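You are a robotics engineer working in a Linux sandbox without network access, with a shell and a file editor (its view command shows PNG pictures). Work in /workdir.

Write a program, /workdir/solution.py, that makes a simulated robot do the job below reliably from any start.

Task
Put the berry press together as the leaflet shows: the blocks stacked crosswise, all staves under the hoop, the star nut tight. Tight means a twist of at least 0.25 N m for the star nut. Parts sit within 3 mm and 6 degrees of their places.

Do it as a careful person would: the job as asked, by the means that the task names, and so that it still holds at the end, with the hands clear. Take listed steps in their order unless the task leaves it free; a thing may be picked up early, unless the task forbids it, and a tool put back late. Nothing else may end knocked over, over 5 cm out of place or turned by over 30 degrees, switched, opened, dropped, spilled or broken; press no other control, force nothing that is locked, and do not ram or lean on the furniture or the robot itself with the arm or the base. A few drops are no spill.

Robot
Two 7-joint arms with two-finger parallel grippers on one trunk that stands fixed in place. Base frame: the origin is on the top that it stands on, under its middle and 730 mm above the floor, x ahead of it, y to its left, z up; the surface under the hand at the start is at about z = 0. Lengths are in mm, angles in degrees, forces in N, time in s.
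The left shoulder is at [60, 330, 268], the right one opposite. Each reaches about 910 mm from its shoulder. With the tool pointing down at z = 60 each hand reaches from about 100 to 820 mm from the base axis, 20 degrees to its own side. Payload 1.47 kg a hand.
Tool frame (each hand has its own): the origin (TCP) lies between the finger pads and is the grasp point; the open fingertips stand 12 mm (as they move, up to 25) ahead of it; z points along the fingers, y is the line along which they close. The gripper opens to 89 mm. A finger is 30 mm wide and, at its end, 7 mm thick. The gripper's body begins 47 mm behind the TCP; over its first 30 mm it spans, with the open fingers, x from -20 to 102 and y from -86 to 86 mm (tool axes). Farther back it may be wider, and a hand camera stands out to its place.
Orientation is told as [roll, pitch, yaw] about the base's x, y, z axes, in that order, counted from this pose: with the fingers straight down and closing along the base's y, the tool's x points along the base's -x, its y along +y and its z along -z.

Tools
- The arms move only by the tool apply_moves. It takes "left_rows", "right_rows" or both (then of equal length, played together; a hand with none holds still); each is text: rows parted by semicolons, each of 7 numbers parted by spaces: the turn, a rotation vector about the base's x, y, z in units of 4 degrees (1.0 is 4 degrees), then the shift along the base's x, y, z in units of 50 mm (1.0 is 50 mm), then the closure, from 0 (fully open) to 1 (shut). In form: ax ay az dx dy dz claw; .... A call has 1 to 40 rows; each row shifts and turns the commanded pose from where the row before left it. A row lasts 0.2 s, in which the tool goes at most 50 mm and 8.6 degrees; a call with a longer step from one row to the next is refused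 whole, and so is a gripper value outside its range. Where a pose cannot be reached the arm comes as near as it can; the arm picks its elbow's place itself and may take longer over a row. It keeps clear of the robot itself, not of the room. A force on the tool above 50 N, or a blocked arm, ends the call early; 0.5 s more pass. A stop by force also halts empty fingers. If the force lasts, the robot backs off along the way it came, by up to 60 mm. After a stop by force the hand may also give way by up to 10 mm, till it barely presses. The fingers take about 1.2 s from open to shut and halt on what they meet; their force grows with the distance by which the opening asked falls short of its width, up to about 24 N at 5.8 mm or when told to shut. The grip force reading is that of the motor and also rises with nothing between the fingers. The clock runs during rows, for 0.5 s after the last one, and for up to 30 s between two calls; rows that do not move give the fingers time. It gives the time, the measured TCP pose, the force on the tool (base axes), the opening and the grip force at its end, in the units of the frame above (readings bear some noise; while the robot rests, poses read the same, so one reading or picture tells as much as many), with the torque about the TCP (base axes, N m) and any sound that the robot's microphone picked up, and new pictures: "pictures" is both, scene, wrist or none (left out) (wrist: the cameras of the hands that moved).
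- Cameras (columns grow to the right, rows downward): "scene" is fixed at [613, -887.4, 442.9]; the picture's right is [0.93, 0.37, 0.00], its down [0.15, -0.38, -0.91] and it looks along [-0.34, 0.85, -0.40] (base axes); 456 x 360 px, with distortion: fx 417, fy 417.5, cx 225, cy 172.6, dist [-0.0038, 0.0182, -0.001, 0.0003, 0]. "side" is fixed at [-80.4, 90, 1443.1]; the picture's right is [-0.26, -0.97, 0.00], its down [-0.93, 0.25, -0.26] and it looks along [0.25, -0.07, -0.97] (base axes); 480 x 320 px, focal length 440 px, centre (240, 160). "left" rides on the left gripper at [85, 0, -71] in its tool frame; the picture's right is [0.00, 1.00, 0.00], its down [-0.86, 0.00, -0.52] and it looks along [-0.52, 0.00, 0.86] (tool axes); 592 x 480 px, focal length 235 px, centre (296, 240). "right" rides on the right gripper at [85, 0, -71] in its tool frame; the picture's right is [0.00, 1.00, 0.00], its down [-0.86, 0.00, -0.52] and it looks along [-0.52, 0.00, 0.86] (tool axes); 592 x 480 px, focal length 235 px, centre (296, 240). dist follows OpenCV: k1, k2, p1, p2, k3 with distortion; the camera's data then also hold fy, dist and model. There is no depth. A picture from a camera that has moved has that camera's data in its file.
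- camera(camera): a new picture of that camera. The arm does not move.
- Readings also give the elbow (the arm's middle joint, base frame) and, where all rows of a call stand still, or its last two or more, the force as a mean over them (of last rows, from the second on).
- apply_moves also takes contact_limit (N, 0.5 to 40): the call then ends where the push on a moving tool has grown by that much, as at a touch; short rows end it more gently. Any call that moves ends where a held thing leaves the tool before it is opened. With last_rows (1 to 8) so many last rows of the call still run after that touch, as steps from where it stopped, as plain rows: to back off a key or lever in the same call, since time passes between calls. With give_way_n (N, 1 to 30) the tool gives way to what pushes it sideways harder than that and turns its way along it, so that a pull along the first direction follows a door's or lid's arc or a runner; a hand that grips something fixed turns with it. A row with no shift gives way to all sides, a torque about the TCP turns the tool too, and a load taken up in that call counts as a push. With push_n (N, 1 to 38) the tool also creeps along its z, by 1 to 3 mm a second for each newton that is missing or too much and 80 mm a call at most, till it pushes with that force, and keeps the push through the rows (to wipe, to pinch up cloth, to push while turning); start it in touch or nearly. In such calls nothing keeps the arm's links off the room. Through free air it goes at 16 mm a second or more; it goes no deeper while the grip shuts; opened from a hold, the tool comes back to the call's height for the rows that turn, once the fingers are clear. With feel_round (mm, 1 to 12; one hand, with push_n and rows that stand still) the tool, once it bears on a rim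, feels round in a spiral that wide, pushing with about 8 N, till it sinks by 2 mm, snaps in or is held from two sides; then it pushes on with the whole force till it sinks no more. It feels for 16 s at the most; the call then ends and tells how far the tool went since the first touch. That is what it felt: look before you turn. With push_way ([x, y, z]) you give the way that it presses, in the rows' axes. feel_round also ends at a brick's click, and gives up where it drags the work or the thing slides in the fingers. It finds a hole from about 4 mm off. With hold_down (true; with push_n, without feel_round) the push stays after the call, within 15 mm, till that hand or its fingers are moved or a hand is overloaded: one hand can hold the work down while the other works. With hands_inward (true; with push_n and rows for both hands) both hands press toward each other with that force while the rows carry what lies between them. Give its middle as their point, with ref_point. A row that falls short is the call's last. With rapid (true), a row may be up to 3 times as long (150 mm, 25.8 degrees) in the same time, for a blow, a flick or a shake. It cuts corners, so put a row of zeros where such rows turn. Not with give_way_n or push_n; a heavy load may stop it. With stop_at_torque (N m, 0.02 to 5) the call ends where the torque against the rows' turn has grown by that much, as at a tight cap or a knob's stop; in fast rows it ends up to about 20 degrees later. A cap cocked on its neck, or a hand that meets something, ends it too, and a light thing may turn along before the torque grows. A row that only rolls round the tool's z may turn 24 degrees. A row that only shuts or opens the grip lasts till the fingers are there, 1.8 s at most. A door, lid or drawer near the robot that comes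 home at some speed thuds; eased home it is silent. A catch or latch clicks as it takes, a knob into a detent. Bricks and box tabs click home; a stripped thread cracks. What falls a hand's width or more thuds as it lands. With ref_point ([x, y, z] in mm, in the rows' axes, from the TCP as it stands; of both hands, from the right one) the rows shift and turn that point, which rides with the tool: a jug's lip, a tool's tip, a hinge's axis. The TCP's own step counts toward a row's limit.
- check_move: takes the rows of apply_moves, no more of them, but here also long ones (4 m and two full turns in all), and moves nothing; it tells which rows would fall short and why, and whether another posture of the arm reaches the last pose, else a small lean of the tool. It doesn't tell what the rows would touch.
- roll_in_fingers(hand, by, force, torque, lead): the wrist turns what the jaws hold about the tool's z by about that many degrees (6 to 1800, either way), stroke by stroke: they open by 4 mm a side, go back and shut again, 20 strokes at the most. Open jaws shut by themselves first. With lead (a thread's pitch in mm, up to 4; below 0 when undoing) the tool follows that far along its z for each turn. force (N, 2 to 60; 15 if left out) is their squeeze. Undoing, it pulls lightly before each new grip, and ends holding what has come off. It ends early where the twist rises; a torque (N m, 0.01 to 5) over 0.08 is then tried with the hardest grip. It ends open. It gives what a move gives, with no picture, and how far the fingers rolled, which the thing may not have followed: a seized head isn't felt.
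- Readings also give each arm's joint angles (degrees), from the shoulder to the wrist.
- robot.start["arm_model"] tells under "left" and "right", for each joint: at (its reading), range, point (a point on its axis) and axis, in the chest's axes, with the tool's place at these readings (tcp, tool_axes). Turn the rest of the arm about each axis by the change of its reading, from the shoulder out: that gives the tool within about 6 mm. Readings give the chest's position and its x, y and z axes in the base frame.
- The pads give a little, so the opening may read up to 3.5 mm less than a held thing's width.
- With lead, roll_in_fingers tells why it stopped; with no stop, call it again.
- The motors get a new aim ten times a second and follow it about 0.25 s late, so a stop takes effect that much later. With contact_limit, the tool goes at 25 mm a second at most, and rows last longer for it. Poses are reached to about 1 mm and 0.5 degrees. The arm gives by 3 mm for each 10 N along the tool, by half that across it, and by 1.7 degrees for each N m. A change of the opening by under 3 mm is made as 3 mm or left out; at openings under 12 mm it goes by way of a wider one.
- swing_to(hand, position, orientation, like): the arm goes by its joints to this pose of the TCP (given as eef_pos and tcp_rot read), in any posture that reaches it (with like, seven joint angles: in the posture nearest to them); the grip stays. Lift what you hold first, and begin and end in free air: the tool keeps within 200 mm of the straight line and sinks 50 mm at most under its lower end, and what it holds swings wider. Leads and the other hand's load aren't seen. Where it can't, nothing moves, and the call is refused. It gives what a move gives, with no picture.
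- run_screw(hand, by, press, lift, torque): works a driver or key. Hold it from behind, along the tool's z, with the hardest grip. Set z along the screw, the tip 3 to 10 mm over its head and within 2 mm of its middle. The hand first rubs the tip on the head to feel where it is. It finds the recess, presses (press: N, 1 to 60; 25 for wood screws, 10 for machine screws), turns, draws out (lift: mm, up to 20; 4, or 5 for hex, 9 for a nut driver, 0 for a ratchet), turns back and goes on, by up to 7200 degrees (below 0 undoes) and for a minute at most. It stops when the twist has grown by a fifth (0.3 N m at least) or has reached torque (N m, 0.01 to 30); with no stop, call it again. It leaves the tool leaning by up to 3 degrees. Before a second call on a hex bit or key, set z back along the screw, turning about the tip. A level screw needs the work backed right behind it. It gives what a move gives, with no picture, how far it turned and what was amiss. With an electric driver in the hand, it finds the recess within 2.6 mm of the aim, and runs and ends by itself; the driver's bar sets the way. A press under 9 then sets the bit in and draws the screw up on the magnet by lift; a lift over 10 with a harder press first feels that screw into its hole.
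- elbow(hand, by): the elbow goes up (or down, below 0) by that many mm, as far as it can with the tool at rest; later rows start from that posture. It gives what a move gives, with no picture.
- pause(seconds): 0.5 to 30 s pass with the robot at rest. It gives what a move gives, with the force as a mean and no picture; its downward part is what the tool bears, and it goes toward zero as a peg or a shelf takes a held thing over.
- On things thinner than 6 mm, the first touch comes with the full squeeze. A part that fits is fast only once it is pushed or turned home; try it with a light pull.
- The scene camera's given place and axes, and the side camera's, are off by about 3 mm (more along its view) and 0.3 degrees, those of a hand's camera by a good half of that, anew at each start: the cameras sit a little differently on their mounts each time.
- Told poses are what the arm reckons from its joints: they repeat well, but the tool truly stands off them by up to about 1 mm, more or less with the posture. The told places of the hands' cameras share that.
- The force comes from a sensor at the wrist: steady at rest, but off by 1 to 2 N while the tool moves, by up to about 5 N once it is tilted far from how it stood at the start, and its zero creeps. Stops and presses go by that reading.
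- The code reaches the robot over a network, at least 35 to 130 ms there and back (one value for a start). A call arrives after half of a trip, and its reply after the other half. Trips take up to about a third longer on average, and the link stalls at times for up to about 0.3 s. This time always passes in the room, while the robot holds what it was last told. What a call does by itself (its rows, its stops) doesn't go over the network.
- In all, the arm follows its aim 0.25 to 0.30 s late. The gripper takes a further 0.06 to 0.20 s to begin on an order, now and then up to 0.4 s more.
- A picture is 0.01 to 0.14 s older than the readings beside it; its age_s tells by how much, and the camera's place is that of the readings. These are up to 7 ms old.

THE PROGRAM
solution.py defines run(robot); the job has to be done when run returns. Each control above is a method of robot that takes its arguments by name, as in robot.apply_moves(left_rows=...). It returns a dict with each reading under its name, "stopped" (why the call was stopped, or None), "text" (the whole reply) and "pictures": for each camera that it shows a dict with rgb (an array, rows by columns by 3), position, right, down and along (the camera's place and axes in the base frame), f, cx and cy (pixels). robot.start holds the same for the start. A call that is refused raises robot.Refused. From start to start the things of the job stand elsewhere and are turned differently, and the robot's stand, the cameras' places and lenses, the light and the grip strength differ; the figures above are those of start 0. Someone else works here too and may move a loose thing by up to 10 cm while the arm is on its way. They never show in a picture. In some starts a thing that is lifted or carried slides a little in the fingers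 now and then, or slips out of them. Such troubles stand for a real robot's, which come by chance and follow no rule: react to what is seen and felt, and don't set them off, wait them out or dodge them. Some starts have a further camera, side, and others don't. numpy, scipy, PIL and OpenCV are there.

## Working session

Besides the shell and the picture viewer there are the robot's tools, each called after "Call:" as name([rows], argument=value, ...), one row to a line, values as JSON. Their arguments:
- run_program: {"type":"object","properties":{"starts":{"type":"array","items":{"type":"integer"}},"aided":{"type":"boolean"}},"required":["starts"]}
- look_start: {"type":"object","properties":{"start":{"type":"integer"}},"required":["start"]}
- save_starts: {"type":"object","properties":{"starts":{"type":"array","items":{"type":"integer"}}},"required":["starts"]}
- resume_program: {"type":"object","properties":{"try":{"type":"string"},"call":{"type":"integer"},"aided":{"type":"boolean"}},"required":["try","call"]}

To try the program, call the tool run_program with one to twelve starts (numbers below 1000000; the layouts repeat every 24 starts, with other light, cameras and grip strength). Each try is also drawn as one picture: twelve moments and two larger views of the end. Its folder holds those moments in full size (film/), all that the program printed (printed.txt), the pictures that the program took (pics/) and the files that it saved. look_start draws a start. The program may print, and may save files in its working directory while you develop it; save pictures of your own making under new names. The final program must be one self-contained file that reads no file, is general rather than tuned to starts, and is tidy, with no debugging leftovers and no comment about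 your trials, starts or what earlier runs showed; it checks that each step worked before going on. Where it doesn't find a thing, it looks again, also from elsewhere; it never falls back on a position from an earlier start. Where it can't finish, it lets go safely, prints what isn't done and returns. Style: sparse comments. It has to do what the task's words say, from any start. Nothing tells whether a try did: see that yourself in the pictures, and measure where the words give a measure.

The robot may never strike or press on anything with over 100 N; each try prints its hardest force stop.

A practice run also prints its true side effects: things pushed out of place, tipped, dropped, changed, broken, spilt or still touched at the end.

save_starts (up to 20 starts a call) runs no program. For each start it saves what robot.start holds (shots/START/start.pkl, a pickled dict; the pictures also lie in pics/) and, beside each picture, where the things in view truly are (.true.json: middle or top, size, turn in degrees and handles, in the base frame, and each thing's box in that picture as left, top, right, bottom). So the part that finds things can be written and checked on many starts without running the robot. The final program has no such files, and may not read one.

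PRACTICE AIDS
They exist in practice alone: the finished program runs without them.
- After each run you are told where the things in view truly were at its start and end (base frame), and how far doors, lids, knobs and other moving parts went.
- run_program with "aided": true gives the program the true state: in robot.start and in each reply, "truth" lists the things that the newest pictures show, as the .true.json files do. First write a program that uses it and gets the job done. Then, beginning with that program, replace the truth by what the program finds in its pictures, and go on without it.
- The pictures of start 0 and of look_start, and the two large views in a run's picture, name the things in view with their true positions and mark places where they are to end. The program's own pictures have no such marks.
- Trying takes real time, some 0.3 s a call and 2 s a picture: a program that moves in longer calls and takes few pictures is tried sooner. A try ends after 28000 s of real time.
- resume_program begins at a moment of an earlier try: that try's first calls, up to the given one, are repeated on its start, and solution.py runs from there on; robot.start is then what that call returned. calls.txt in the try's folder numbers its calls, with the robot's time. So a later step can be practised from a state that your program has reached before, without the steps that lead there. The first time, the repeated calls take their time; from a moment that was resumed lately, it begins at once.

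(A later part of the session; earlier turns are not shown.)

View /tmp/nn0.png

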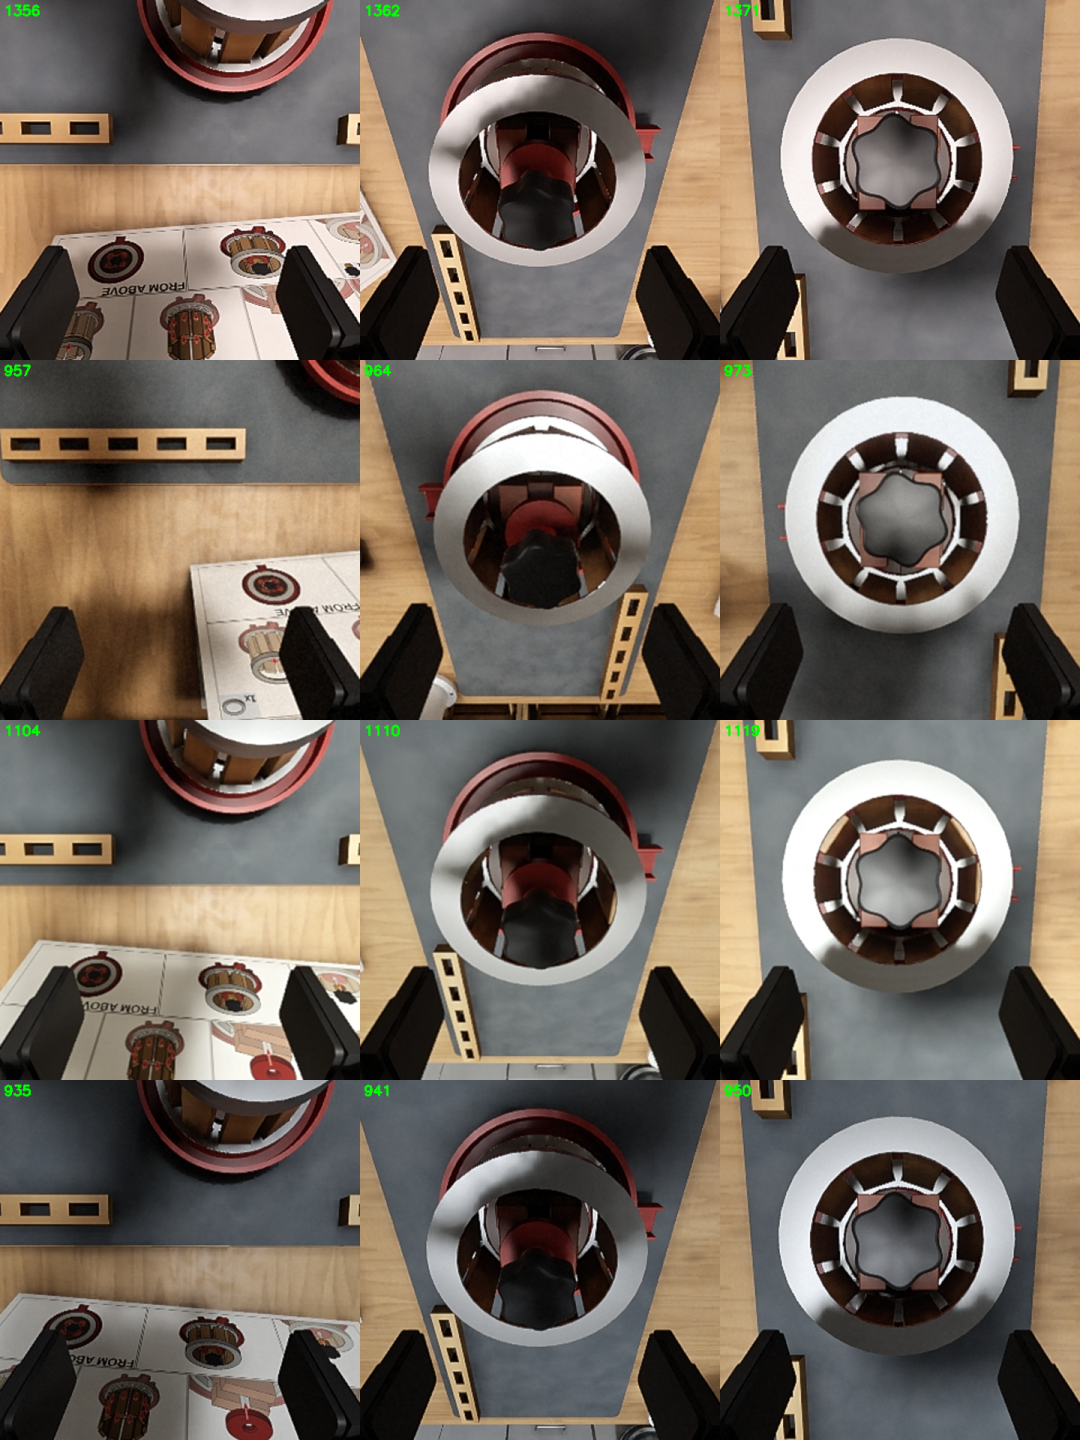

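View /tmp/nn1.png

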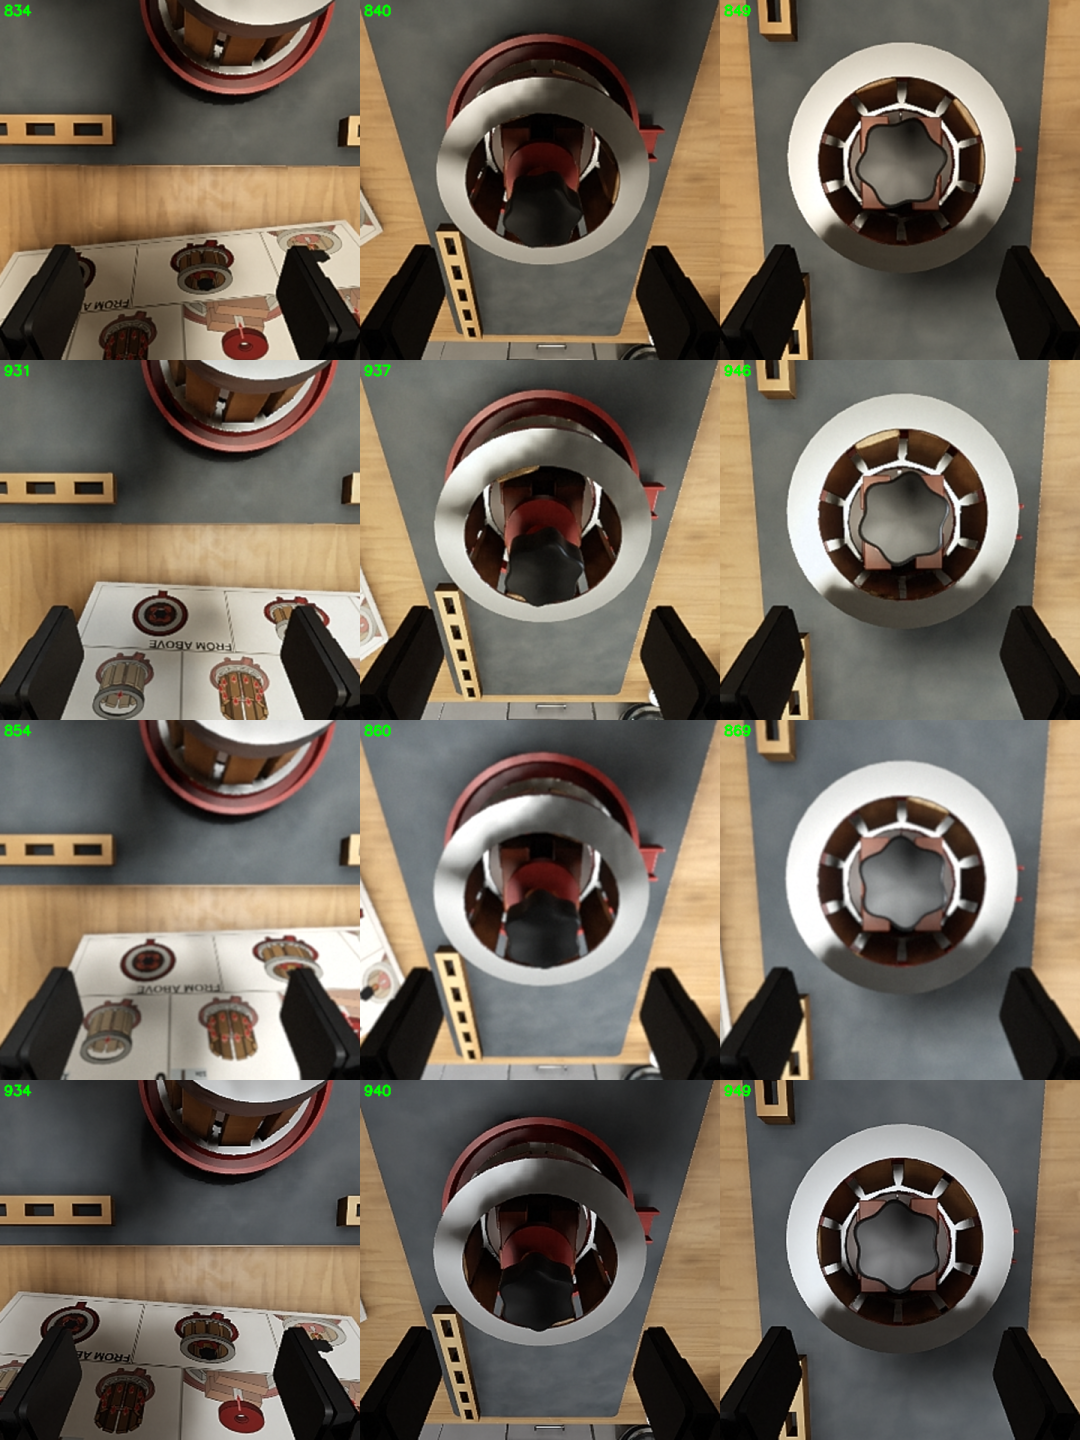

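```bash
cd /workdir && cat src/c_shapes.py src/d_vision.py
```

```text
# ---------------------------------------------------------------- shapes

MAT, MAT_HALF = 8.0, vec(163.5, 419)
SLOT_RADIUS, SLOT_FLOOR, RING_TOP, SPINDLE_TOP = 64.0, 28.2, 43.0, 125.3
NUT_HEIGHT = 47.0


class Shape:
    """A thing's edges (to see it), skin points (to keep clear of it) and inner boxes (which hide others)."""

    def __init__(self, name, count=1, colour=None, convincing=0.5):
        self.name, self.count, self.colour, self.convincing = name, count, colour, convincing
        self.points, self.tangents, self.skin = np.empty((3, 0, 3))
        self.faces, self.solids = np.empty((2, 0, 2, 3))
        self.smooth = np.empty(0, bool)

    def line(self, start, end, faces, step, smooth=False):
        length = norm(end - start)
        count = max(4 if length > 10 else 1, round(length / step))
        self.points = np.r_[self.points, start + np.outer((np.arange(count) + 0.5) / count, end - start)]
        self.tangents = np.r_[self.tangents, [unit(end - start)] * count]
        self.faces = np.r_[self.faces, [faces] * count]
        self.smooth = np.r_[self.smooth, [smooth] * count]

    def wall(self, corners, low, high, step=5.0):
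        """A round wall, which shows an edge only where it turns away from the eye."""
        outward = unit(np.cross(np.roll(corners, -1, 0) - corners, EZ))
        for corner, faces in zip(corners, zip(np.roll(outward, 1, 0), outward)):
            self.line(corner + low * EZ, corner + high * EZ, faces, step, smooth=True)
        return self

    def outline(self, corners, z, step=6.0, up=EZ, closed=True):
        """A level edge that runs with the material on its left."""
        corners = corners + z * EZ
        for a, b in list(zip(corners, np.roll(corners, -1, 0)))[:None if closed else -1]:
            outward = unit(np.cross(b - a, EZ))
            self.line(a, b, (up, outward), step)
        return self

    def pad(self, corners, low, high, step=4.0):
        """Skin on the walls and the top of a convex prism."""
        middle = corners.mean(0)
        rim = np.concatenate([np.linspace(a, b, int(norm(b - a) / step) + 1, endpoint=False)
                              for a, b in zip(corners, np.roll(corners, -1, 0))])
        walls = [rim + z * EZ for z in np.linspace(low, high, int((high - low) / step / 1.5) + 2)]
        rings = np.linspace(0, 1, int(norm(rim - middle).min() / step / 2) + 1, endpoint=False)
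        top = [middle + share * (rim[::2] - middle) + high * EZ for share in rings]
        self.skin = np.concatenate([self.skin, *walls, *top])
        return self

    def rings(self, radii, z):
        self.skin = np.concatenate([self.skin] + [circle(radius, step=4) + z * EZ for radius in radii])
        return self

    def solid(self, half_x, half_y, low, high, x=0.0, y=0.0):
        self.solids = np.r_[self.solids, [[(x, y, (low + high) / 2), (half_x, half_y, (high - low) / 2)]]]
        return self

    def middle(self):
        return (self.skin.min(0) + self.skin.max(0)) / 2

    def radius(self):
        return norm(self.skin - self.middle).max()

    def core(self):
        """Points a little under the skin."""
        inside = self.middle + np.clip(self.skin - self.middle, -self.inset, self.inset)
        return inside[::1 + len(inside) // 300]

    def inset(self):
        return np.maximum(np.ptp(self.skin, axis=0) / 2 - 3, 0)

    def box(self, size, step=7.0, skin_step=4.0, rounding=0.6):
        self.half = vec(*size) / 2
        x, y, z = self.half - rounding
        corners = oblong(x, y)
        self.outline(corners, z, step).outline(corners, -z, step, up=-EZ)
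        for corner in corners:
            self.line(corner - z * EZ, corner + z * EZ, np.diag(np.sign(corner))[:2], step)
        x, y, z = self.half
        return self.pad(oblong(x, y), -z, z, skin_step).solid(x, y, -z, z)


def wooden(low, high, r, g, b):
    hue = np.degrees(np.arctan2(g - b, r - g))
    return np.sum((hue > low) & (hue < high) & (r - b > 0.07 * (r + g + b))) / (0.9 * len(r) + 1)


def colourless(r, g, b):
    return np.sum(np.abs(r - b) < 0.1 * (r + g + b + 30)) / (0.42 * len(r) + 1)


def oblong(x, y):
    return vec((x, y, 0), (-x, y, 0), (-x, -y, 0), (x, -y, 0))


def circle(radius, first=0.0, last=360.0, step=5.0):
    count = max(12, int(np.radians(abs(last - first)) * radius / step))
    return polar(radius, np.linspace(first, last, count, endpoint=abs(last - first) < 360))


def make_press():
    press = Shape('base', convincing=0.3)
    press.outline(circle(79.1, step=8), RING_TOP, 8).outline(polar(54.2, np.arange(360, 0, -18)), RING_TOP, 9)
    for k in range(10):
        slot = flat(0, 0, 0, 36 * k)(oblong(6.35, 15.9)[::-1] + SLOT_RADIUS * EX)
        press.outline(slot, RING_TOP, 7)
    press.outline(circle(97.2, -168, 168, 8), 41.2, 8, closed=False)
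    press.outline(circle(91.7, 168, -168, 8), 41.2, 8, closed=False)
    for side in (-1, 1):
        wall = oblong(12, 2) + vec(-109, 15.5 * side, 0)
        press.outline(wall, 41.2, 4).pad(wall, 25, 42)
    press.wall(circle(4.9), 50, SPINDLE_TOP - 2, 8).outline(circle(4.8), SPINDLE_TOP).pad(circle(5), SLOT_FLOOR, SPINDLE_TOP)
    press.pad(circle(97), 10, SLOT_FLOOR).rings((54, 62, 70, 79, 92, 97), RING_TOP).rings((54, 97), 36)
    for side in (-75, 75):
        press.solid(3, 14, SLOT_FLOOR, RING_TOP, x=side).solid(14, 3, SLOT_FLOOR, RING_TOP, y=side)
    return press.solid(68, 68, 15, SLOT_FLOOR)


def make_plate():
    arc = circle(50.7, 1, 179)
    notch = vec((-14.9, 0.7, 0), (-5.7, 12.15, 0), (5.7, 12.15, 0), (14.9, 0.7, 0))
    outline = np.r_[arc, notch]
    return Shape('half plate', 2, convincing=0.46).outline(outline, 16).outline(outline, 0, 7, up=-EZ).pad(arc, 0, 16).solid(32, 12, 0, 16, y=25)


def make_nut():
    angles = np.arange(0, 360, 7.5)
    lobes = polar(22.9 + 1.83 * np.cos(np.radians(6 * angles)), angles)
    nut = Shape('star nut', 1, colourless, 0.35).outline(lobes, 46).outline(lobes, 30.5, up=-EZ).outline(circle(13, step=4), 0, up=-EZ)
    nut.wall(circle(13, step=4), 1, 21, 4).wall(polar(24.6, np.arange(0, 360, 60)), 32, 45, 4)
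    return nut.pad(lobes, 28, NUT_HEIGHT).pad(circle(13), 0, 28).solid(14, 14, 28, 45).solid(20, 6, 31, 45).solid(6, 20, 31, 45)


def make_rack():
    rack = Shape('rack', 2, convincing=0.42).box((270, 32, 20), 10, rounding=0)
    for k in range(-2, 3):
        rack.outline(oblong(16.5, 6.7)[::-1] + 54 * k * EX, 10, 8)
    return rack


PRESS, PLATE, NUT, RACK = make_press(), make_plate(), make_nut(), make_rack()
STRAINER = Shape('strainer').outline(circle(52), 3).outline(circle(10.6, step=3), 19).outline(circle(6.1)[::-1], 19)
STRAINER.pad(circle(52), 0, 3).pad(circle(10.6), 3, 19).solid(36, 36, 0, 3)
DISC = Shape('thrust disc').outline(circle(29, step=3), 10).outline(circle(29, step=4), 0, up=-EZ)
DISC.outline(circle(8)[::-1], 10).pad(circle(29), 0, 10)
DISC.solid(7, 18, 0, 10, x=15).solid(7, 18, 0, 10, x=-15).solid(18, 7, 0, 10, y=15).solid(18, 7, 0, 10, y=-15)
HOOP = Shape('hoop').outline(circle(77.6), 18).outline(circle(56.5)[::-1], 18).outline(circle(77.6, step=8), 0, 8, up=-EZ)
HOOP.rings([77.6], 0).rings([77.6], 9).rings((56.5, 67, 77.6), 18)
BLOCK = Shape('block', 4, functools.partial(wooden, 4, 35)).box((74, 22, 26), 6)
STAVE = Shape('stave', 10, functools.partial(wooden, 22, 80), 0.53).box((31, 12, 100), 6, rounding=0.75)
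BOARD = Shape('leaflet', convincing=0.42).box((420, 305, 4), 12, 5, 0).solid(210, 150, -80, 1)
BOARD_SLOPE = 60.0
UNDERLAY = Shape('mat', convincing=0.3).outline(oblong(*MAT_HALF), MAT, 15)
UNDERLAY.skin = Shape('rim').outline(oblong(*MAT_HALF), MAT, 4).points


def make_stand():
    """The robot's camera mast and the feet of its arms."""
    stand = Shape('stand').pad(circle(46), 0, 55).pad(oblong(74, 26) - 6 * EX, 60, 105, 6).pad(circle(30) - 30 * EX, 100, 300, 8)
    for y in (-330, 330):
        stand.pad(circle(64) + (60, y, 0), 0, 13).pad(circle(52) + (60, y, 0), 13, 150, 6)
        stand.pad(circle(64) + (60, y, 0), 150, 330, 8).solid(42, 42, 14, 300, 60, y)
    return stand.solid(32, 32, 0, 85).solid(74, 26, 85, 104, -6)


STAND = make_stand()


class Thing:
    def __init__(self, shape, pose, score=0.0):
        self.shape, self.pose, self.score = shape, pose, score
        self.seat, self.moves, self.level = None, 0, False

    @property
    def skin(self):
        return self.pose(self.shape.skin)

    @property
    def middle(self):
        return self.pose(self.shape.middle)


def hand_boxes(opening):
    """Middles and half sizes of the boxes that enclose the gripper; the first four are the fingers."""
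    gap, tip = opening / 2, reach(opening)
    spans = [((-15, side * gap, tip - back), (15, side * (gap + thick), tip - front))
             for front, back, thick in ((0, 10, 7), (10, 40, 12)) for side in (-1, 1)]
    spans += [((-15, side * min(gap, 20), -60), (15, side * (gap + thick), tip - front))
              for front, thick in ((40, 24), (55, 41)) for side in (-1, 1)]
    spans += [((-20, -53, -72), (26, 53, -47)), ((-28, -53, -85), (30, 53, -72)), ((-38, -53, -160), (38, 53, -85)),
              ((-58, -18, -115), (-35, 18, -80)), ((70, -15, -98), (104, 15, -60)), ((35, -8, -125), (85, 8, -85))]
    spans = np.array(spans, float)
    return spans.mean(1), np.abs(spans[:, 1] - spans[:, 0]) / 2


CORNERS = np.array(list(itertools.product((-1, 1), repeat=3)), float)


def hand_corners(opening):
    middles, halves = hand_boxes(opening)
    return middles[:, None] + halves[:, None] * CORNERS
# ---------------------------------------------------------------- vision

BINS = 12
NOISE = 4.0


class Mount:
    """How a hand camera sits, against the place that is told for it."""

    SPREAD = vec(1.5, 1.5, 2.5, 0.2, 0.2, 0.2)

    def __init__(self):
        self.error, self.white = np.zeros(6), np.ones(3)

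    @property
    def pose(self):
        return Pose(self.error[:3], from_rotvec(self.error[3:]))


class View:
    def __init__(self, picture, mount, tool, opening):
        self.told = Pose(picture['position'], np.c_[picture['right'], picture['down'], picture['along']])
        self.f, self.centre = picture['f'], vec(picture['cx'], picture['cy']) - 0.5
        self.mount, self.tool = mount, tool
        self.rgb = np.ascontiguousarray(picture['rgb'])
        self.free = np.pad(np.ones(np.subtract(self.rgb.shape[:2], 10), bool), 5)
        self.mask(*tool(hand_corners(opening)[:10]))

    @property
    def pose(self):
        return self.told @ self.mount.pose

    def project(self, points):
        p = self.pose.local(points)
        return self.centre + self.f * p[..., :2] / np.maximum(p[..., 2:], 1)

    def shows(self, points):
        u, v = np.clip(self.project(points).round(), 0, vec(*self.free.shape[::-1]) - 1).astype(int).T
        return self.free[v, u] & (norm(self.pose.t - points) < 600)

    def colours(self, points):
        u, v = self.project(points).round().astype(int).T
        return self.image[v, u]

    def rays(self, pixels):
        return np.c_[(pixels - self.centre) / self.f, np.ones(len(pixels))] @ self.pose.R.T

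    def mask(self, *bodies):
        """Leaves out what these convex bodies hide."""
        covered = np.zeros(self.free.shape, np.uint8)
        for points in bodies:
            cv2.fillConvexPoly(covered, cv2.convexHull(self.project(points).round().astype(np.int32)), 1)
        self.free &= cv2.dilate(covered, np.ones((5, 5), np.uint8)) == 0

    def image(self):
        return cv2.GaussianBlur(self.rgb.astype(np.float32), (0, 0), 0.6)

    def edges(self):
        """For each direction, how much an edge is at or near each pixel."""
        image = cv2.GaussianBlur(self.image, (0, 0), 0.6)
        gx, gy = (cv2.Scharr(image, cv2.CV_32F, k, 1 - k, scale=1 / 32) for k in (1, 0))
        xx, yy, xy = (cv2.GaussianBlur(v[..., 0] + v[..., 1] + v[..., 2], (0, 0), 0.6) for v in (gx * gx, gy * gy, gx * gy))
        across, power = np.arctan2(2 * xy, xx - yy) / 2, np.hypot(2 * xy, xx - yy)
        v, u = np.indices(power.shape, np.float32)
        du, dv = np.cos(across), np.sin(across)
        ridge = power / (power + NOISE ** 2)
        for side in (-1, 1):
            ridge *= power >= cv2.remap(power, u + side * du, v + side * dv, cv2.INTER_LINEAR)
        ridge, across = (255 * ridge).astype(np.uint8), (np.degrees(across) % 180).astype(np.uint8)
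        maps = []
        for k in range(BINS):
            agreement = 255 * np.sin(np.radians(np.arange(256) + 0.5) - k * np.pi / BINS) ** 16
            thin = cv2.multiply(ridge, cv2.LUT(across, agreement.astype(np.uint8)), scale=1 / 255)
            for share in (0.95, 0.7, 0.5):
                thin = np.maximum(thin, cv2.convertScaleAbs(cv2.dilate(thin, np.ones((3, 3), np.uint8)), alpha=share))
            maps.append(thin)
        return np.array(maps)

    def segments(self):
        """Straight edges, each as the rays through its two ends."""
        found = [cv2.createLineSegmentDetector(quant=1.2).detect(self.rgb[..., k].copy())[0] for k in (0, 1)]
        ends = np.concatenate([f.reshape(-1, 2, 2) for f in found if f is not None] + [np.empty((0, 2, 2))])
        u, v = ends.mean(1).astype(int).T
        ends = ends[(norm(ends[:, 0] - ends[:, 1]) > 18) & self.free[v, u]]
        twin = np.triu(np.abs(ends[:, None] - ends).max((2, 3)) < 2.5, 1).any(0)
        return self.rays(ends[~twin].reshape(-1, 2)).reshape(-1, 2, 3)


def support(views, points, tangents, faces=None, smooth=None):
    """Edge evidence for these edge elements, summed over the views, and the number of views that show each."""
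    total, seen = np.zeros((2, len(points)), np.float32)
    points, tangents = points.astype(np.float32), tangents.astype(np.float32)
    for view in views:
        camera = view.pose
        R, ray = camera.R.astype(np.float32), points - camera.t.astype(np.float32)
        x, y, z = (ray @ R).T
        z = np.maximum(z, 1)
        u, v = x / z * view.f + np.float32(view.centre[0] + 0.5), y / z * view.f + np.float32(view.centre[1] + 0.5)
        rows, columns = view.free.shape
        i = np.flatnonzero((u > 0) & (u < columns) & (v > 0) & (v < rows) & (z < 520))
        i = i[view.free[v[i].astype(int), u[i].astype(int)]]
        if faces is not None:
            first, second = np.einsum('nkj,nj->kn', faces[i], ray[i]) < 0
            i = i[np.where(smooth[i], first ^ second, first | second)]
        a, b, c = (tangents[i] @ R).T
        direction = np.arctan2(b - y[i] / z[i] * c, a - x[i] / z[i] * c)
        total[i] += view.edges[np.rint(direction * (BINS / np.pi)).astype(int) % BINS, v[i].astype(int), u[i].astype(int)]
        seen[i] += 1
    return total / 255, seen


def rough_scores(views, shape, t, R, stride=1):
    pick = slice(None, None, stride)
    scores = []
    for k in range(0, len(t), 2000):
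        back = R[k:k + 2000].transpose(0, 2, 1).astype(np.float32)
        points, tangents = shape.points[pick] @ back + t[k:k + 2000, None], shape.tangents[pick] @ back
        faces = shape.faces[pick].reshape(-1, 3).astype(np.float32) @ back
        smooth = np.tile(shape.smooth[pick], len(back))
        total, seen = support(views, points.reshape(-1, 3), tangents.reshape(-1, 3), faces.reshape(-1, 2, 3), smooth)
        size = points.shape[1]
        scores.append(total.reshape(-1, size).sum(1) / (seen.reshape(-1, size).sum(1) + size / 4))
    return np.concatenate(scores) if scores else np.empty(0)


def hidden(eyes, points, things):
    """Which of the points the things hide from the eye that goes with each."""
    result = np.zeros(len(points), bool)
    for thing in things:
        start, way = thing.pose.local(points), (eyes - points) @ thing.pose.R
        way = np.where(np.abs(way) < 1e-6, 1e-6, way)
        for middle, half in thing.shape.solids:
            a, b = (middle - half - start) / way, (middle + half - start) / way
            near, far = np.minimum(a, b).max(1), np.maximum(a, b).min(1)
            result |= (near < far) & (far > 0.01) & (near < 1)
    return result


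def around(thing, others):
    return [o for o in others if o is not thing and norm(o.pose.t - thing.pose.t) < 220 + o.shape.radius]


class Match:
    """A thing's edge points that the views should show, and the picture edges found next to them."""

    def __init__(self, thing, views, others=()):
        self.thing, self.views = thing, views
        shape, pose = thing.shape, thing.pose
        points, faces = pose(shape.points), shape.faces @ pose.R.T
        self.cameras = [view.pose for view in views]
        chosen = [np.empty((0, 2), int)]
        for k, (view, camera) in enumerate(zip(views, self.cameras)):
            facing = np.einsum('nkj,nj->nk', faces, unit(camera.t - points))
            ok = view.shows(points) & np.where(shape.smooth, facing.prod(1) < 0, facing.max(1) > 0.05)
            ok &= np.abs(np.sum(unit(camera.t - points) * (shape.tangents @ pose.R.T), 1)) < 0.96
            chosen.append(np.c_[np.full(ok.sum(), k), np.flatnonzero(ok)])
        self.view, self.index = np.concatenate(chosen).T
        eyes = np.reshape([camera.t for camera in self.cameras], (-1, 3))
        clear = ~hidden(eyes[self.view], points[self.index], around(thing, others) + [thing] * (shape is NUT))
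        self.view, self.index = self.view[clear], self.index[clear]

    def measure(self, span):
        """Seeks the edges up to span pixels off; sets their offsets, weights and pull on the points."""
        shape, pose = self.thing.shape, self.thing.pose
        R = np.array([camera.R for camera in self.cameras])[self.view]
        f = vec(*(view.f for view in self.views))[self.view, None]
        self.points = pose(shape.points[self.index])
        self.local = p = np.einsum('nj,njk->nk', self.points - np.array([c.t for c in self.cameras])[self.view], R)
        t = np.einsum('nj,njk->nk', shape.tangents[self.index] @ pose.R.T, R)
        xy = p[:, :2] / p[:, 2:]
        along = unit(t[:, :2] - xy * t[:, 2:])
        across = along[:, ::-1] * (-1, 1)
        self.local_pull = np.c_[across, -np.sum(across * xy, 1)] * f / p[:, 2:]
        self.pull = np.einsum('njk,nk->nj', R, self.local_pull)
        steps = np.arange(-int(2 * span) - 4, int(2 * span) + 5) / 2
        spots = f * xy + np.array([view.centre for view in self.views])[self.view]
        grid = spots[:, None, None] + vec(-1.5, 0, 1.5)[:, None, None] * along[:, None, None] + steps[:, None] * across[:, None, None]
        grid = grid.astype(np.float32)
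        patch = np.empty((len(p), 3, len(steps), 3), np.float32)
        for k in np.unique(self.view):
            mine = self.view == k
            strip = cv2.remap(self.views[k].image, grid[mine].reshape(mine.sum(), -1, 2), None, cv2.INTER_LINEAR)
            patch[mine] = strip.reshape(mine.sum(), 3, -1, 3)
        profile = patch.mean(1)
        slope = np.sum(((profile[:, 3:] - profile[:, :-3]) / 1.5) ** 2, 2)
        drift = np.sum(((patch[:, 2] - patch[:, 0]) / 3) ** 2, 2)[:, 2:-3]
        before, peak, after = slope[:, :-2], slope[:, 1:-1], slope[:, 2:]
        offsets = steps[2:-3] + 0.25 + 0.25 * np.clip((after - before) / (2 * peak - before - after + 1e-6), -1, 1)
        quality = peak / (peak + 4 * drift + NOISE ** 2) * ((peak >= before) & (peak > after))
        liking = quality * (peak + 1) ** 0.1 / (1 + (offsets / (0.6 * span)) ** 2)
        best = np.arange(len(p)), liking.argmax(1)
        self.offset, self.quality = offsets[best], quality[best]
        self.weight = self.quality / (1 + (self.offset / (0.4 * span)) ** 2) ** (1 if span > 2.5 else 2)
        self.closeness = (quality / (1 + (offsets / 1.1) ** 4)).max(1)
        return self

    def jacobian(self):
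        return np.c_[self.pull, np.radians(np.cross(self.points - self.thing.pose.t, self.pull))]

    @property
    def score(self):
        return self.closeness.sum() / (len(self.closeness) + 15)

    def score_across(self, axis):
        """The score of those edges that a shift across this axis would move."""
        weights = 1 - (unit(self.pull) @ axis) ** 2
        return weights @ self.closeness / (weights.sum() + 1)

    @property
    def coverage(self):
        return len(self.index) / np.sum(~self.thing.shape.smooth)


ANY = vec(20, 20, 20, 20, 20, 20)
LEVEL = vec(20, 20, 5, 0.01, 0.01, 20)
SLIDING = vec(3, 3, 0.01, 0.01, 0.01, 1)
EDGE_SPREAD = 1.0


def fit(thing, views, others=(), spread=ANY, spans=(6, 6, 4, 4, 3, 2, 2), axes=np.eye(3)):
    """Moves the thing onto its edges, as far as the spread (mm and degrees about the axes) lets it."""
    origin, frame = thing.pose, np.kron(np.eye(2), axes)
    prior = frame @ np.diag(spread ** -2.0) @ frame.T
    for k, span in enumerate(spans):
        if k % 3 == 0:
            match = Match(thing, views, others)
        if len(match.index) < 10:
            break
        J, weight = match.measure(span).jacobian(), match.weight / EDGE_SPREAD ** 2
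        moved = np.r_[thing.pose.t - origin.t, rotvec(thing.pose.R @ origin.R.T)]
        step = np.linalg.solve(J.T * weight @ J + prior + 0.02 * np.eye(6), J.T * weight @ match.offset - prior @ moved)
        thing.pose = Pose(thing.pose.t + step[:3], from_rotvec(step[3:]) @ thing.pose.R)
    return rate(thing, views, others)


def rate(thing, views, others=()):
    match = Match(thing, views, others)
    thing.score = match.measure(2).score * tint(thing, views, others) if len(match.index) else 0.0
    return match


def tint(thing, views, others):
    """How well the thing's inside has its colour in the pictures."""
    if thing.shape.colour is None:
        return 1.0
    points, eyes, places, colours = thing.pose(thing.shape.core[::7]), [], [], []
    for view in views:
        shown = points[view.shows(points)]
        eyes.append(np.broadcast_to(view.pose.t, shown.shape))
        places.append(shown)
        colours.append(view.colours(shown) / view.mount.white)
    open_to_view = ~hidden(np.concatenate(eyes), np.concatenate(places), around(thing, others))
    return min(1.0, thing.shape.colour(*np.concatenate(colours)[open_to_view].T))


def calibrate(things, views, others, spreads):
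    """Fits the things and the cameras' mounts together."""
    mounts = list({id(view.mount): view.mount for view in views}.values())
    owner = np.array([mounts.index(view.mount) for view in views])
    prior = np.concatenate([Mount.SPREAD] * len(mounts) + spreads) ** -2.0
    for span in (5, 4, 3, 3, 2, 2, 2):
        H, g = np.diag(prior), np.zeros(len(prior))
        g[:6 * len(mounts)] = -prior[:6 * len(mounts)] * np.concatenate([m.error for m in mounts])
        for k, thing in enumerate(things, len(mounts)):
            match = Match(thing, views, others)
            if not len(match.index):
                continue
            J = np.zeros((len(match.index), len(prior)))
            J[:, 6 * k:6 * k + 6] = match.measure(span).jacobian()
            camera = -np.c_[match.local_pull, np.radians(np.cross(match.local, match.local_pull))]
            for m in range(len(mounts)):
                J[:, 6 * m:6 * m + 6] = camera * (owner[match.view] == m)[:, None]
            H += J.T * match.weight @ J
            g += J.T * match.weight @ match.offset
        steps = np.linalg.solve(H, g).reshape(-1, 6)
        for mount, step in zip(mounts, steps):
            mount.error += step
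        for thing, step in zip(things, steps[len(mounts):]):
            thing.pose = Pose(thing.pose.t + step[:3], from_rotvec(step[3:]) @ thing.pose.R)


def balance(views, mat):
    """Takes the grey mat as each camera's white."""
    points = mat.pose(vec(*itertools.product(range(-140, 141, 20), range(-400, 401, 20), [MAT])))
    for mount in {view.mount for view in views}:
        colours = np.concatenate([view.colours(points[view.shows(points)]) for view in views if view.mount is mount]) + 1
        shares = colours / colours.mean(1, keepdims=True)
        mount.white = np.median(shares[np.ptp(shares, axis=1) < 0.35], 0)
```

```bash
cd /workdir && cat src/f_plan.py
```

```text
# ---------------------------------------------------------------- grasps

class Grasp:
    """The hand's pose in a thing's frame. A final grasp may also set the thing into the press."""

    def __init__(self, pose, width, cost=0.0, final=True):
        self.pose, self.width, self.cost, self.final = pose, width, cost, final


def pinches(anchor, closing, tilts, depth, width, cost=0.0, final=True, down=-EZ):
    """Grasps with the fingertips so deep past the anchor, leaning by each tilt."""
    for tilt in tilts:
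        approach = turn(closing, tilt) @ down
        R = np.c_[np.cross(closing, approach), closing, approach]
        yield Grasp(hand_at(vec(*anchor) + depth * approach, R, width), width, cost, final)


def both_ways(*values):
    return sorted({sign * value for value in values for sign in (1, -1)})


def stave_grasps():
    yield from pinches((0, 0, 39), EY, [0], 11, 12)
    yield from pinches((0, 0, 39), EY, both_ways(12, 24), 11, 12, 2)
    for z, cost in ((28, 2), (12, 3), (40, 5)):
        yield from pinches((0, 0, z), EY, both_ways(30, 45, 60, 90), 4, 12, cost, False)
        yield from pinches((0, 0, z), EX, both_ways(0, 15, 30, 45), 4, 31, cost, False)
        for tilt in both_ways(30, 45, 60, 90):
            above = (13.5 * np.cos(np.radians(tilt)) - 3.5) * np.sign(tilt)
            yield from pinches((0, -above, z), EX, [tilt], 0, 31, cost + 1, False)


def block_grasps():
    for depth, cost in ((3, 0), (-2, 1.5)):
        yield from pinches((0, 0, 0), EX, both_ways(0, 15, 30, 45, 60), depth, 74, cost)
        for x in both_ways(0, 12, 24):
            yield from pinches((x, 0, 0), EY, both_ways(0, 15, 30, 45), depth, 22, cost + (x / 9) ** 2, abs(x) < 20)
    for x, side in itertools.product(both_ways(0, 20), (1, -1)):
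        yield from pinches((x, 0, 0), EZ, both_ways(0, 20, 40), -1, 26, 2, False, side * EY)
        yield from pinches((x, -9 * side, 0), EZ, both_ways(40), 0, 26, 6, False, side * EY)


def plate_grasps():
    for side, closing in itertools.product((1, -1), (EY, -EY)):
        yield from pinches((28 * side, 25, 10), closing, [0], 0, 48.3)
        yield from pinches((28 * side, 25, 11.4), closing, [12 * side * closing[1]], 0, 48.3, 9)
        yield from pinches((0, 25.5, 10), closing, [20 * side], 0, 50, 1, False)


def plate_shoves():
    """A finger's corner set into the notch, or shut fingers set by the rim, each with the way that it pushes."""
    for closing, anchor in itertools.product((EY, -EY), ((0, 33.5, 29.6), (0, 37, 31.6))):
        for grasp in pinches(anchor, closing, (45, -45), 15, 54, anchor[1] / 2):
            yield grasp, 35 * EY
    for a, side, (tilt, radius) in itertools.product((25, 90, 155), (1, -1), ((0, 71), (30, 77), (45, 85))):
        for grasp in pinches(polar(radius, a, 10), polar(side, a - 90), [side * tilt], 0, 0):
            yield grasp, polar(-45, a)


def nut_grasps():
    yield from pinches((0, 0, 32), EY, [0], 0, 44)
    for closing, width in ((EY, 44), (EX, 49.5)):
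        yield from pinches((0, 0, 38), closing, both_ways(20, 30, 45, 60, 90), 9, width, 2, False)


def spins(step):
    return [Pose(R=turn(EZ, yaw)) for yaw in range(0, 360, step)]


def flips(height):
    return [Pose(), Pose(height * EZ, turn(EY, 180))]


GRASPS = {STRAINER: [*pinches((-2.6, 0, 12), EY, [30], 0, 21), *pinches((2.6, 0, 12), EY, [-30], 0, 21, 3)],
          DISC: [*pinches((0, 0, 2.5), EY, [0], 0, 58), *pinches((-6, 0, 7), EY, [20], 0, 58, 3), *pinches((6, 0, 7), EY, [-20], 0, 58, 3)],
          HOOP: [*pinches((0, 66, 2), EY, [0], 0, 23), *pinches((0, 66, 2), -EY, [0], 0, 23)],
          PLATE: [*plate_grasps()], BLOCK: [*block_grasps()], STAVE: [*stave_grasps()], NUT: [*nut_grasps()]}
SHOVES = {PLATE: [*plate_shoves()]}
DRAGS = {PLATE: [*pinches((0, 32, 19), EX, [0], 0, 0), *pinches((0, 32, 19), -EX, [0], 0, 0)]}
ROUND = (STRAINER, DISC, HOOP, NUT)
SPINS = {STRAINER: spins(15), PLATE: spins(360), BLOCK: spins(180), DISC: spins(15), STAVE: spins(180), HOOP: spins(12), NUT: spins(60)}
FLIPS = {PLATE: flips(16), BLOCK: flips(0), DISC: flips(10), STAVE: flips(0)}


def twins(thing):
    """All the poses in which the thing looks as it does."""
    return [thing.pose @ flip @ spin for flip in FLIPS.get(thing.shape, [Pose()]) for spin in SPINS[thing.shape]]


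def misfit(thing, seat):
    """How far the thing is from a seat, in mm and in degrees."""
    pose = min(twins(thing), key=lambda twin: twin.gap(seat)[1])
    distance = norm(pose(thing.shape.middle) - seat(thing.shape.middle))
    return distance, angle(pose.R[:, 2], seat.R[:, 2]) if thing.shape in ROUND else pose.gap(seat)[1]


# ---------------------------------------------------------------- planning

NEAR, CRUISE = 50.0, 168.0
STEEPEST, STEEPEST_IN_PRESS = 63.0, 35.0


def backed_off(hand, by=NEAR):
    """The hand drawn back as steeply as the thing between its fingers allows."""
    return hand.shifted(by * unit(EZ - hand.R[:, 1] * hand.R[2, 1]))


def raised(hand, carried=np.empty((0, 3))):
    """The hand lifted until it, and the points that it carries, pass over everything on the mat."""
    lowest = hand(np.r_[hand_corners(20).reshape(-1, 3), carried])[:, 2].min()
    return hand.shifted(EZ * max(0, CRUISE - lowest))


def hand_gap(points, hand, opening, offsets=np.zeros((1, 3))):
    """The least distance between the points and the hand, when that is shifted by each of the offsets."""
    middles, halves = hand_boxes(opening)
    points = points[norm(points[:, :2] - hand(vec(20, 0, -70))[:2]) < 170]
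    local = hand.local(points - offsets[:, None]).reshape(-1, 3)
    low, high = (middles - halves).min(0) - 30, (middles + halves).max(0) + 30
    local = local[((local > low) & (local < high)).all(1)].astype(np.float32)
    gaps = [30.0]
    for middle, half in zip(middles.astype(np.float32), halves.astype(np.float32)):
        near = local[np.abs(local[:, 2] - middle[2]) < half[2] + min(gaps)]
        gaps.append(box_distance(near - middle, half).min(initial=30))
    return min(gaps)


def steepest(pose):
    return STEEPEST_IN_PRESS if isinstance(pose, Goal) else STEEPEST


def crowding(gap, margin):
    return 25 * max(0, 1 - gap / (6 + 2 * margin)) ** 2


class Way:
    """A way down to a hand pose that has been checked for room."""

    def __init__(self, pose, grasp, cost):
        self.pose, self.grasp, self.cost = pose, grasp, cost
        self.hand = pose @ grasp.pose
        self.opening = self.gap = self.top = self.joints = None


class Move:
    def __init__(self, arm, thing, pick, put):
        self.arm, self.thing, self.pick, self.put = arm, thing, pick, put
        self.cost = pick.cost + pick.grasp.cost + put.cost


class Shove:
    def __init__(self, arm, thing, pick, by):
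        self.arm, self.thing, self.pick, self.by = arm, thing, pick, by


class Drag:
    def __init__(self, arm, thing, pick, goal):
        self.arm, self.thing, self.pick, self.goal = arm, thing, pick, goal


class Space:
    """What one arm has to keep clear of."""

    def __init__(self, arm, points, scene):
        self.arm, self.points, self.scene = arm, points, scene

    def tall(self):
        return cKDTree(self.points[self.points[:, 2] > 100])

    def ground_gap(self, hand, width):
        tip = reach(width)
        ends = [(x, y * (width / 2 + 3), tip - z) for x, z in ((-15, 4), (-12, 0), (0, 0), (12, 0), (15, 4)) for y in (-1, 1)]
        points = hand(np.r_[ends, hand_corners(width)[2:].reshape(-1, 3)])
        return (points[:, 2] - self.scene.ground(points)).min()

    def gap(self, hand, width, opening):
        """The room round the open hand on its way down, and round the fingers as they close."""
        near = backed_off(hand)
        rise = np.arange(0, raised(near).t[2] - near.t[2] + 25, 25)
        offsets = np.r_[np.linspace(0, near.t - hand.t, 4, endpoint=False), near.t - hand.t + np.outer(rise, EZ)]
        return min(hand_gap(self.points, hand, opening, offsets), hand_gap(self.points, hand, width))

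    def link_gap(self, joints):
        return self.tall.query(links(self.arm.chain.forward(joints)[2])[:, -8:])[0].min(1) - LINK_RADIUS

    def ways(self, poses, grasp, shape):
        """Those ways to these poses of a thing in which the hand points down enough."""
        ways = []
        for pose in poses:
            R = pose.R @ grasp.pose.R
            tilt = angle(R[:, 2], -EZ)
            if tilt < steepest(pose) and abs(R[2, 1]) < 0.45:
                way = Way(pose, grasp, tilt / 15 + (tilt / 50) ** 4 + 3 * max(0, -R[2, 0]) + 10 * abs(R[2, 1]))
                if self.ground_gap(way.hand, grasp.width) > 1.2 and not self.arm.shuns(way.hand):
                    way.top = raised(backed_off(way.hand), grasp.pose.local(shape.skin))
                    ways.append(way)
        return ways

    def within_reach(self, ways):
        if not ways:
            return []
        high, high_ok = self.arm.chain.solve([way.top for way in ways])
        low, low_ok = self.arm.chain.solve([way.hand for way in ways], high, 0)
        gaps = self.link_gap(low)
        for way, joints, strain, gap in zip(ways, high, np.maximum(strains(high), strains(low)), gaps):
            way.joints = joints
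            way.cost += strain + crowding(gap, 6) + 0.7 * max(0, 130 - norm((way.hand.t - self.arm.chain.points[0])[:2]))
        ok = high_ok & low_ok & (gaps > 0) & (np.abs(high - low).max(1) < 70) & (low[:, 3] < 171)
        return sorted(itertools.compress(ways, ok), key=lambda way: way.cost)

    def clear(self, way, widenings, margin):
        """Chooses how far to open the fingers and adds the cost of that; false if there is no room."""
        best = np.inf
        for extra, cost in widenings:
            if cost < best:
                opening = min(FULL_OPENING, way.grasp.width + extra)
                gap = self.gap(way.hand, way.grasp.width, opening)
                if gap >= margin and cost + crowding(gap, margin) < best:
                    best, way.opening, way.gap = cost + crowding(gap, margin), opening, gap
        way.cost += best
        return np.isfinite(best)


def strains(joints):
    """A cost for postures near a joint's end, at full stretch or with the wrist straight."""
    q = np.abs(joints)
    excess = np.c_[(q[:, 6] - 120) / 25, (q[:, 4] - 100) / 30, (q[:, 3] - 158) / 5, (60 - q[:, 3]) / 12, (30 - joints[:, 5]) / 10]
    return np.sum(np.maximum(excess, 0) ** 2, 1) + q[:, 6] / 180 + q[:, 0] / 90


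PICK_WIDENINGS = ((22, 0), (15, 1), (9, 5))
PUT_WIDENINGS = ((12, 0), (7, 1))


def best_put(space, shape, grasp, goals, margin):
    best = None
    for way in space.within_reach(space.ways(goals, grasp, shape)):
        if best and way.cost > best.cost - 1:
            break
        if space.clear(way, PUT_WIDENINGS, margin) and (not best or way.cost < best.cost):
            best = way
    return best


def best_move(space, thing, goals, grasps, margin, put_margin, limit):
    """The cheapest way for this arm to take the thing to one of the goals, if there is one under the limit."""
    poses, best, puts = twins(thing), None, {}
    grasps = [g for g in grasps if any((goal.R @ g.pose.R)[2, 2] < -np.cos(np.radians(steepest(goal))) for goal in goals)]
    picks = [way for grasp in grasps for way in space.ways(poses, grasp, thing.shape)]
    for pick in sorted(space.within_reach(picks), key=lambda way: way.cost + way.grasp.cost):
        grasp = pick.grasp
        if pick.cost + grasp.cost + min((put.cost for put in puts.values() if put), default=0) > limit:
            break
        if puts.get(grasp, True) and space.clear(pick, PICK_WIDENINGS, margin) and pick.cost + grasp.cost < limit:
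            if grasp not in puts:
                puts[grasp] = best_put(space, thing.shape, grasp, goals, put_margin)
            if puts[grasp] and pick.cost + grasp.cost + puts[grasp].cost < limit:
                best = Move(space.arm, thing, pick, puts[grasp])
                limit = best.cost - 0.5
    return best


def lying(R):
    """The nearest turn in which one of the thing's axes is upright."""
    k = np.abs(R[2]).argmax()
    axis = R[:, k] * np.sign(R[2, k])
    return turn(np.cross(axis, EZ), angle(axis, EZ)) @ R


def upright(thing):
    return max(twin.R[2, 2] for twin in twins(thing)) > 0.9


def resting(shape, spot, R):
    """The poses in which a shape that is turned by R, and then about the vertical, rests on a spot."""
    lift = spot - R @ shape.middle
    lift[2] = spot[2] - (shape.skin @ R[2]).min()
    return [Pose(lift, R).turned(turn(EZ, yaw), spot) for yaw in range(0, 360, 30)]


class Planner:
    """Chooses the next thing to carry, and how."""

    def __init__(self, arms, scene):
        self.arms, self.scene = arms, scene

    def space(self, arm, without=()):
        other, = (a for a in self.arms if a is not arm)
        skins = [thing.skin for thing in self.scene.things if thing not in without]
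        return Space(arm, np.concatenate(skins + [other.home_skin]), self.scene)

    def spots(self, thing):
        """Free places on the mat, the roomiest and nearest first."""
        grid = self.scene.mat.pose(vec(*itertools.product(range(-120, 131, 10), range(-380, 381, 10), [MAT])))
        others = [t for t in self.scene.things if t is not thing and t.shape is not UNDERLAY]
        taken = np.concatenate([t.skin for t in others] + [[t.middle for t in others]])
        room = cKDTree(taken[:, :2]).query(grid[:, :2])[0] - np.abs(thing.shape.skin[:, :2]).max()
        liking = np.minimum(room, 65) - norm(grid - thing.middle) / 40
        liking[room < 10] = -np.inf
        spots = []
        while len(spots) < 6 and np.isfinite(liking.max()):
            spots.append(grid[liking.argmax()])
            liking[norm(grid - spots[-1]) < 100] = -np.inf
        return spots

    def covering(self, thing, without=()):
        """The loose things that lie over this one."""
        points = thing.pose(thing.shape.core)
        return [other for other in self.scene.parts if other is not thing and other not in without
                and hidden(points + 300 * EZ, points, [other]).any()]

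    def cheapest(self, things, goals, grasps, margins, without=()):
        best = None
        for thing in things:
            if self.covering(thing, without):
                continue
            for arm in sorted(self.arms, key=lambda arm: -arm.side * thing.middle[1]):
                space = self.space(arm, [thing, *without])
                best = best_move(space, thing, goals, grasps, *margins, best.cost - 0.5 if best else np.inf) or best
            if best and best.cost < 7:
                break
        return best

    def to_seat(self, things, goals, margin, without=()):
        grasps = [grasp for grasp in GRASPS[things[0].shape] if grasp.final]
        return self.cheapest(things, goals, grasps, (margin, 0.3), without)

    def aside(self, thing, margin, turns, goals=(), without=()):
        """A move to a free place; with goals, to one from which the thing can go on toward them."""
        for R in turns:
            for spot in self.spots(thing):
                poses = resting(thing.shape, spot, R)
                for _ in range(3):
                    move = self.cheapest([thing], poses, GRASPS[thing.shape], (margin, 3), without)
                    if not move:
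                        break
                    if not goals or self.goes_on(thing, move.put.pose, goals, without):
                        return move
                    poses = [pose for pose in poses if pose.gap(move.put.pose)[1] > 40]
        return None

    def goes_on(self, thing, pose, goals, without):
        real, thing.pose = thing.pose, pose
        move = self.to_seat([thing], goals, 3, without) if upright(thing) else self.aside(thing, 3, [np.eye(3)], (), without)
        thing.pose = real
        return move and move.cost < 25

    @staticmethod
    def turns(thing):
        """The ways to put the thing down: upright, as it lies, or halfway round if it is upside down."""
        R = lying(thing.pose.R)
        if upright(thing):
            return [np.eye(3)]
        return [np.eye(3), turn(EY, 90) if R[2, 2] < -0.9 else R]

    def next_move(self, things, goals, margin):
        """A move to a seat, or else one that makes it possible."""
        move = self.to_seat(things, goals, margin)
        if move and move.cost < 16:
            return move
        for thing in sorted(things, key=lambda thing: -thing.skin[:, 2].max()):
            if not upright(thing) and thing.moves < 6:
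                turning = self.aside(thing, margin, [np.eye(3)], goals)
                if turning and (not move or turning.cost < move.cost):
                    return turning
        for thing in things:
            move = move or thing.moves < 6 and (self.make_room(thing, goals, margin) or self.shove(thing, margin))
        return move

    def shove(self, thing, margin):
        """A push along the ground that frees a thing which cannot be taken where it lies."""
        shoves = []
        for arm, (grasp, by) in itertools.product(self.arms, SHOVES.get(thing.shape, ()) if upright(thing) else ()):
            space = self.space(arm, [thing])
            for way in space.within_reach(space.ways(twins(thing), grasp, thing.shape)):
                step = way.pose.R @ by * (1, 1, 0)
                way.opening, way.gap = grasp.width, space.gap(way.hand, grasp.width, grasp.width)
                free = cKDTree(space.points[space.points[:, 2] > MAT + 1]).query(thing.skin + step)[0].min()
                if min(way.gap, free - 3, space.gap(way.hand.shifted(step), grasp.width, grasp.width)) >= margin:
                    way.cost += grasp.cost + crowding(way.gap, margin)
                    shoves.append(Shove(arm, thing, way, step))
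        return min(shoves, key=lambda shove: shove.pick.cost, default=None)

    def make_room(self, thing, goals, margin, depth=2):
        """A move that puts the thing aside, or one of those that stand in the way of that."""
        move = self.aside(thing, margin, self.turns(thing), goals)
        if move or not depth:
            return move
        neighbours = sorted((t for t in self.scene.parts if t is not thing and not t.seat and t.moves < 4),
                            key=lambda t: norm(t.middle - thing.middle))[:5]
        for without in [[t] for t in neighbours] + [neighbours + self.covering(thing)]:
            wanted = goals and self.to_seat([thing], goals, margin, without)
            wanted = wanted or self.aside(thing, margin, self.turns(thing), (), without)
            for blocker in self.blockers(wanted, margin) if wanted else ():
                move = self.make_room(blocker, (), margin, depth - 1)
                if move:
                    return move
        return None

    def blockers(self, move, margin):
        ways = (move.pick, move.put)
        return self.covering(move.thing) + [
            thing for thing in self.scene.parts if thing is not move.thing and not thing.seat
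            and any(Space(move.arm, thing.skin, self.scene).gap(w.hand, w.grasp.width, w.opening) < margin + 3 for w in ways)]

    def clear_press(self, intruders, stage, margin):
        """A move that takes a stray part in the press to its seat, or out."""
        goals = self.scene.goals(stage)
        for thing in intruders:
            move = thing.shape is stage.shape and (
                self.drag(thing, goals, margin) or len(intruders) == 1 and self.to_seat([thing], goals, margin))
            move = move or self.aside(thing, margin, self.turns(thing))
            if move:
                return move
        return None

    def drag(self, thing, goals, margin):
        """A move that slides a part, which lies flat at the height of its seats, into the nearest of them."""
        pose, goal = min(itertools.product(twins(thing), goals), key=lambda pair: pair[0].gap(pair[1])[1])
        level = flat(*pose.t[:2], goal.t[2] - goal.stage.drop, heading(pose.R[:, 0]))
        if np.greater(level.gap(pose), (3.5, 5)).any() or self.covering(thing):
            return None
        drags = []
        for arm, grasp in itertools.product(self.arms, DRAGS.get(thing.shape, ())):
            space = self.space(arm, [thing])
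            drags += [Drag(arm, thing, way, goal) for way in space.within_reach(space.ways([level], grasp, thing.shape))
                      if space.clear(way, [(0, 0)], margin - 2)]
        return min(drags, key=lambda drag: drag.pick.cost, default=None)

    def put_down(self, arm, goals):
        """A way to put the load down as it now sits in the fingers: at one of the goals, or aside, or back where it lay."""
        thing, space, taken = arm.load, self.space(arm, [arm.load]), arm.taken
        grasp, hanging = Grasp(arm.hold.inv(), arm.width + 1), taken.hand @ arm.hold
        places = [resting(thing.shape, spot + lift * EZ, R) for R, lift in ((np.eye(3), 0), (lying(hanging.R), 0), (hanging.R, 6))
                  for spot in self.spots(thing)]
        for poses in [goals] + places:
            way = best_put(space, thing.shape, grasp, poses, 0.3)
            if way:
                return way
        way = Way(hanging, grasp, 0)
        way.opening, way.top, way.joints = taken.opening, taken.top, taken.joints
        return way
```

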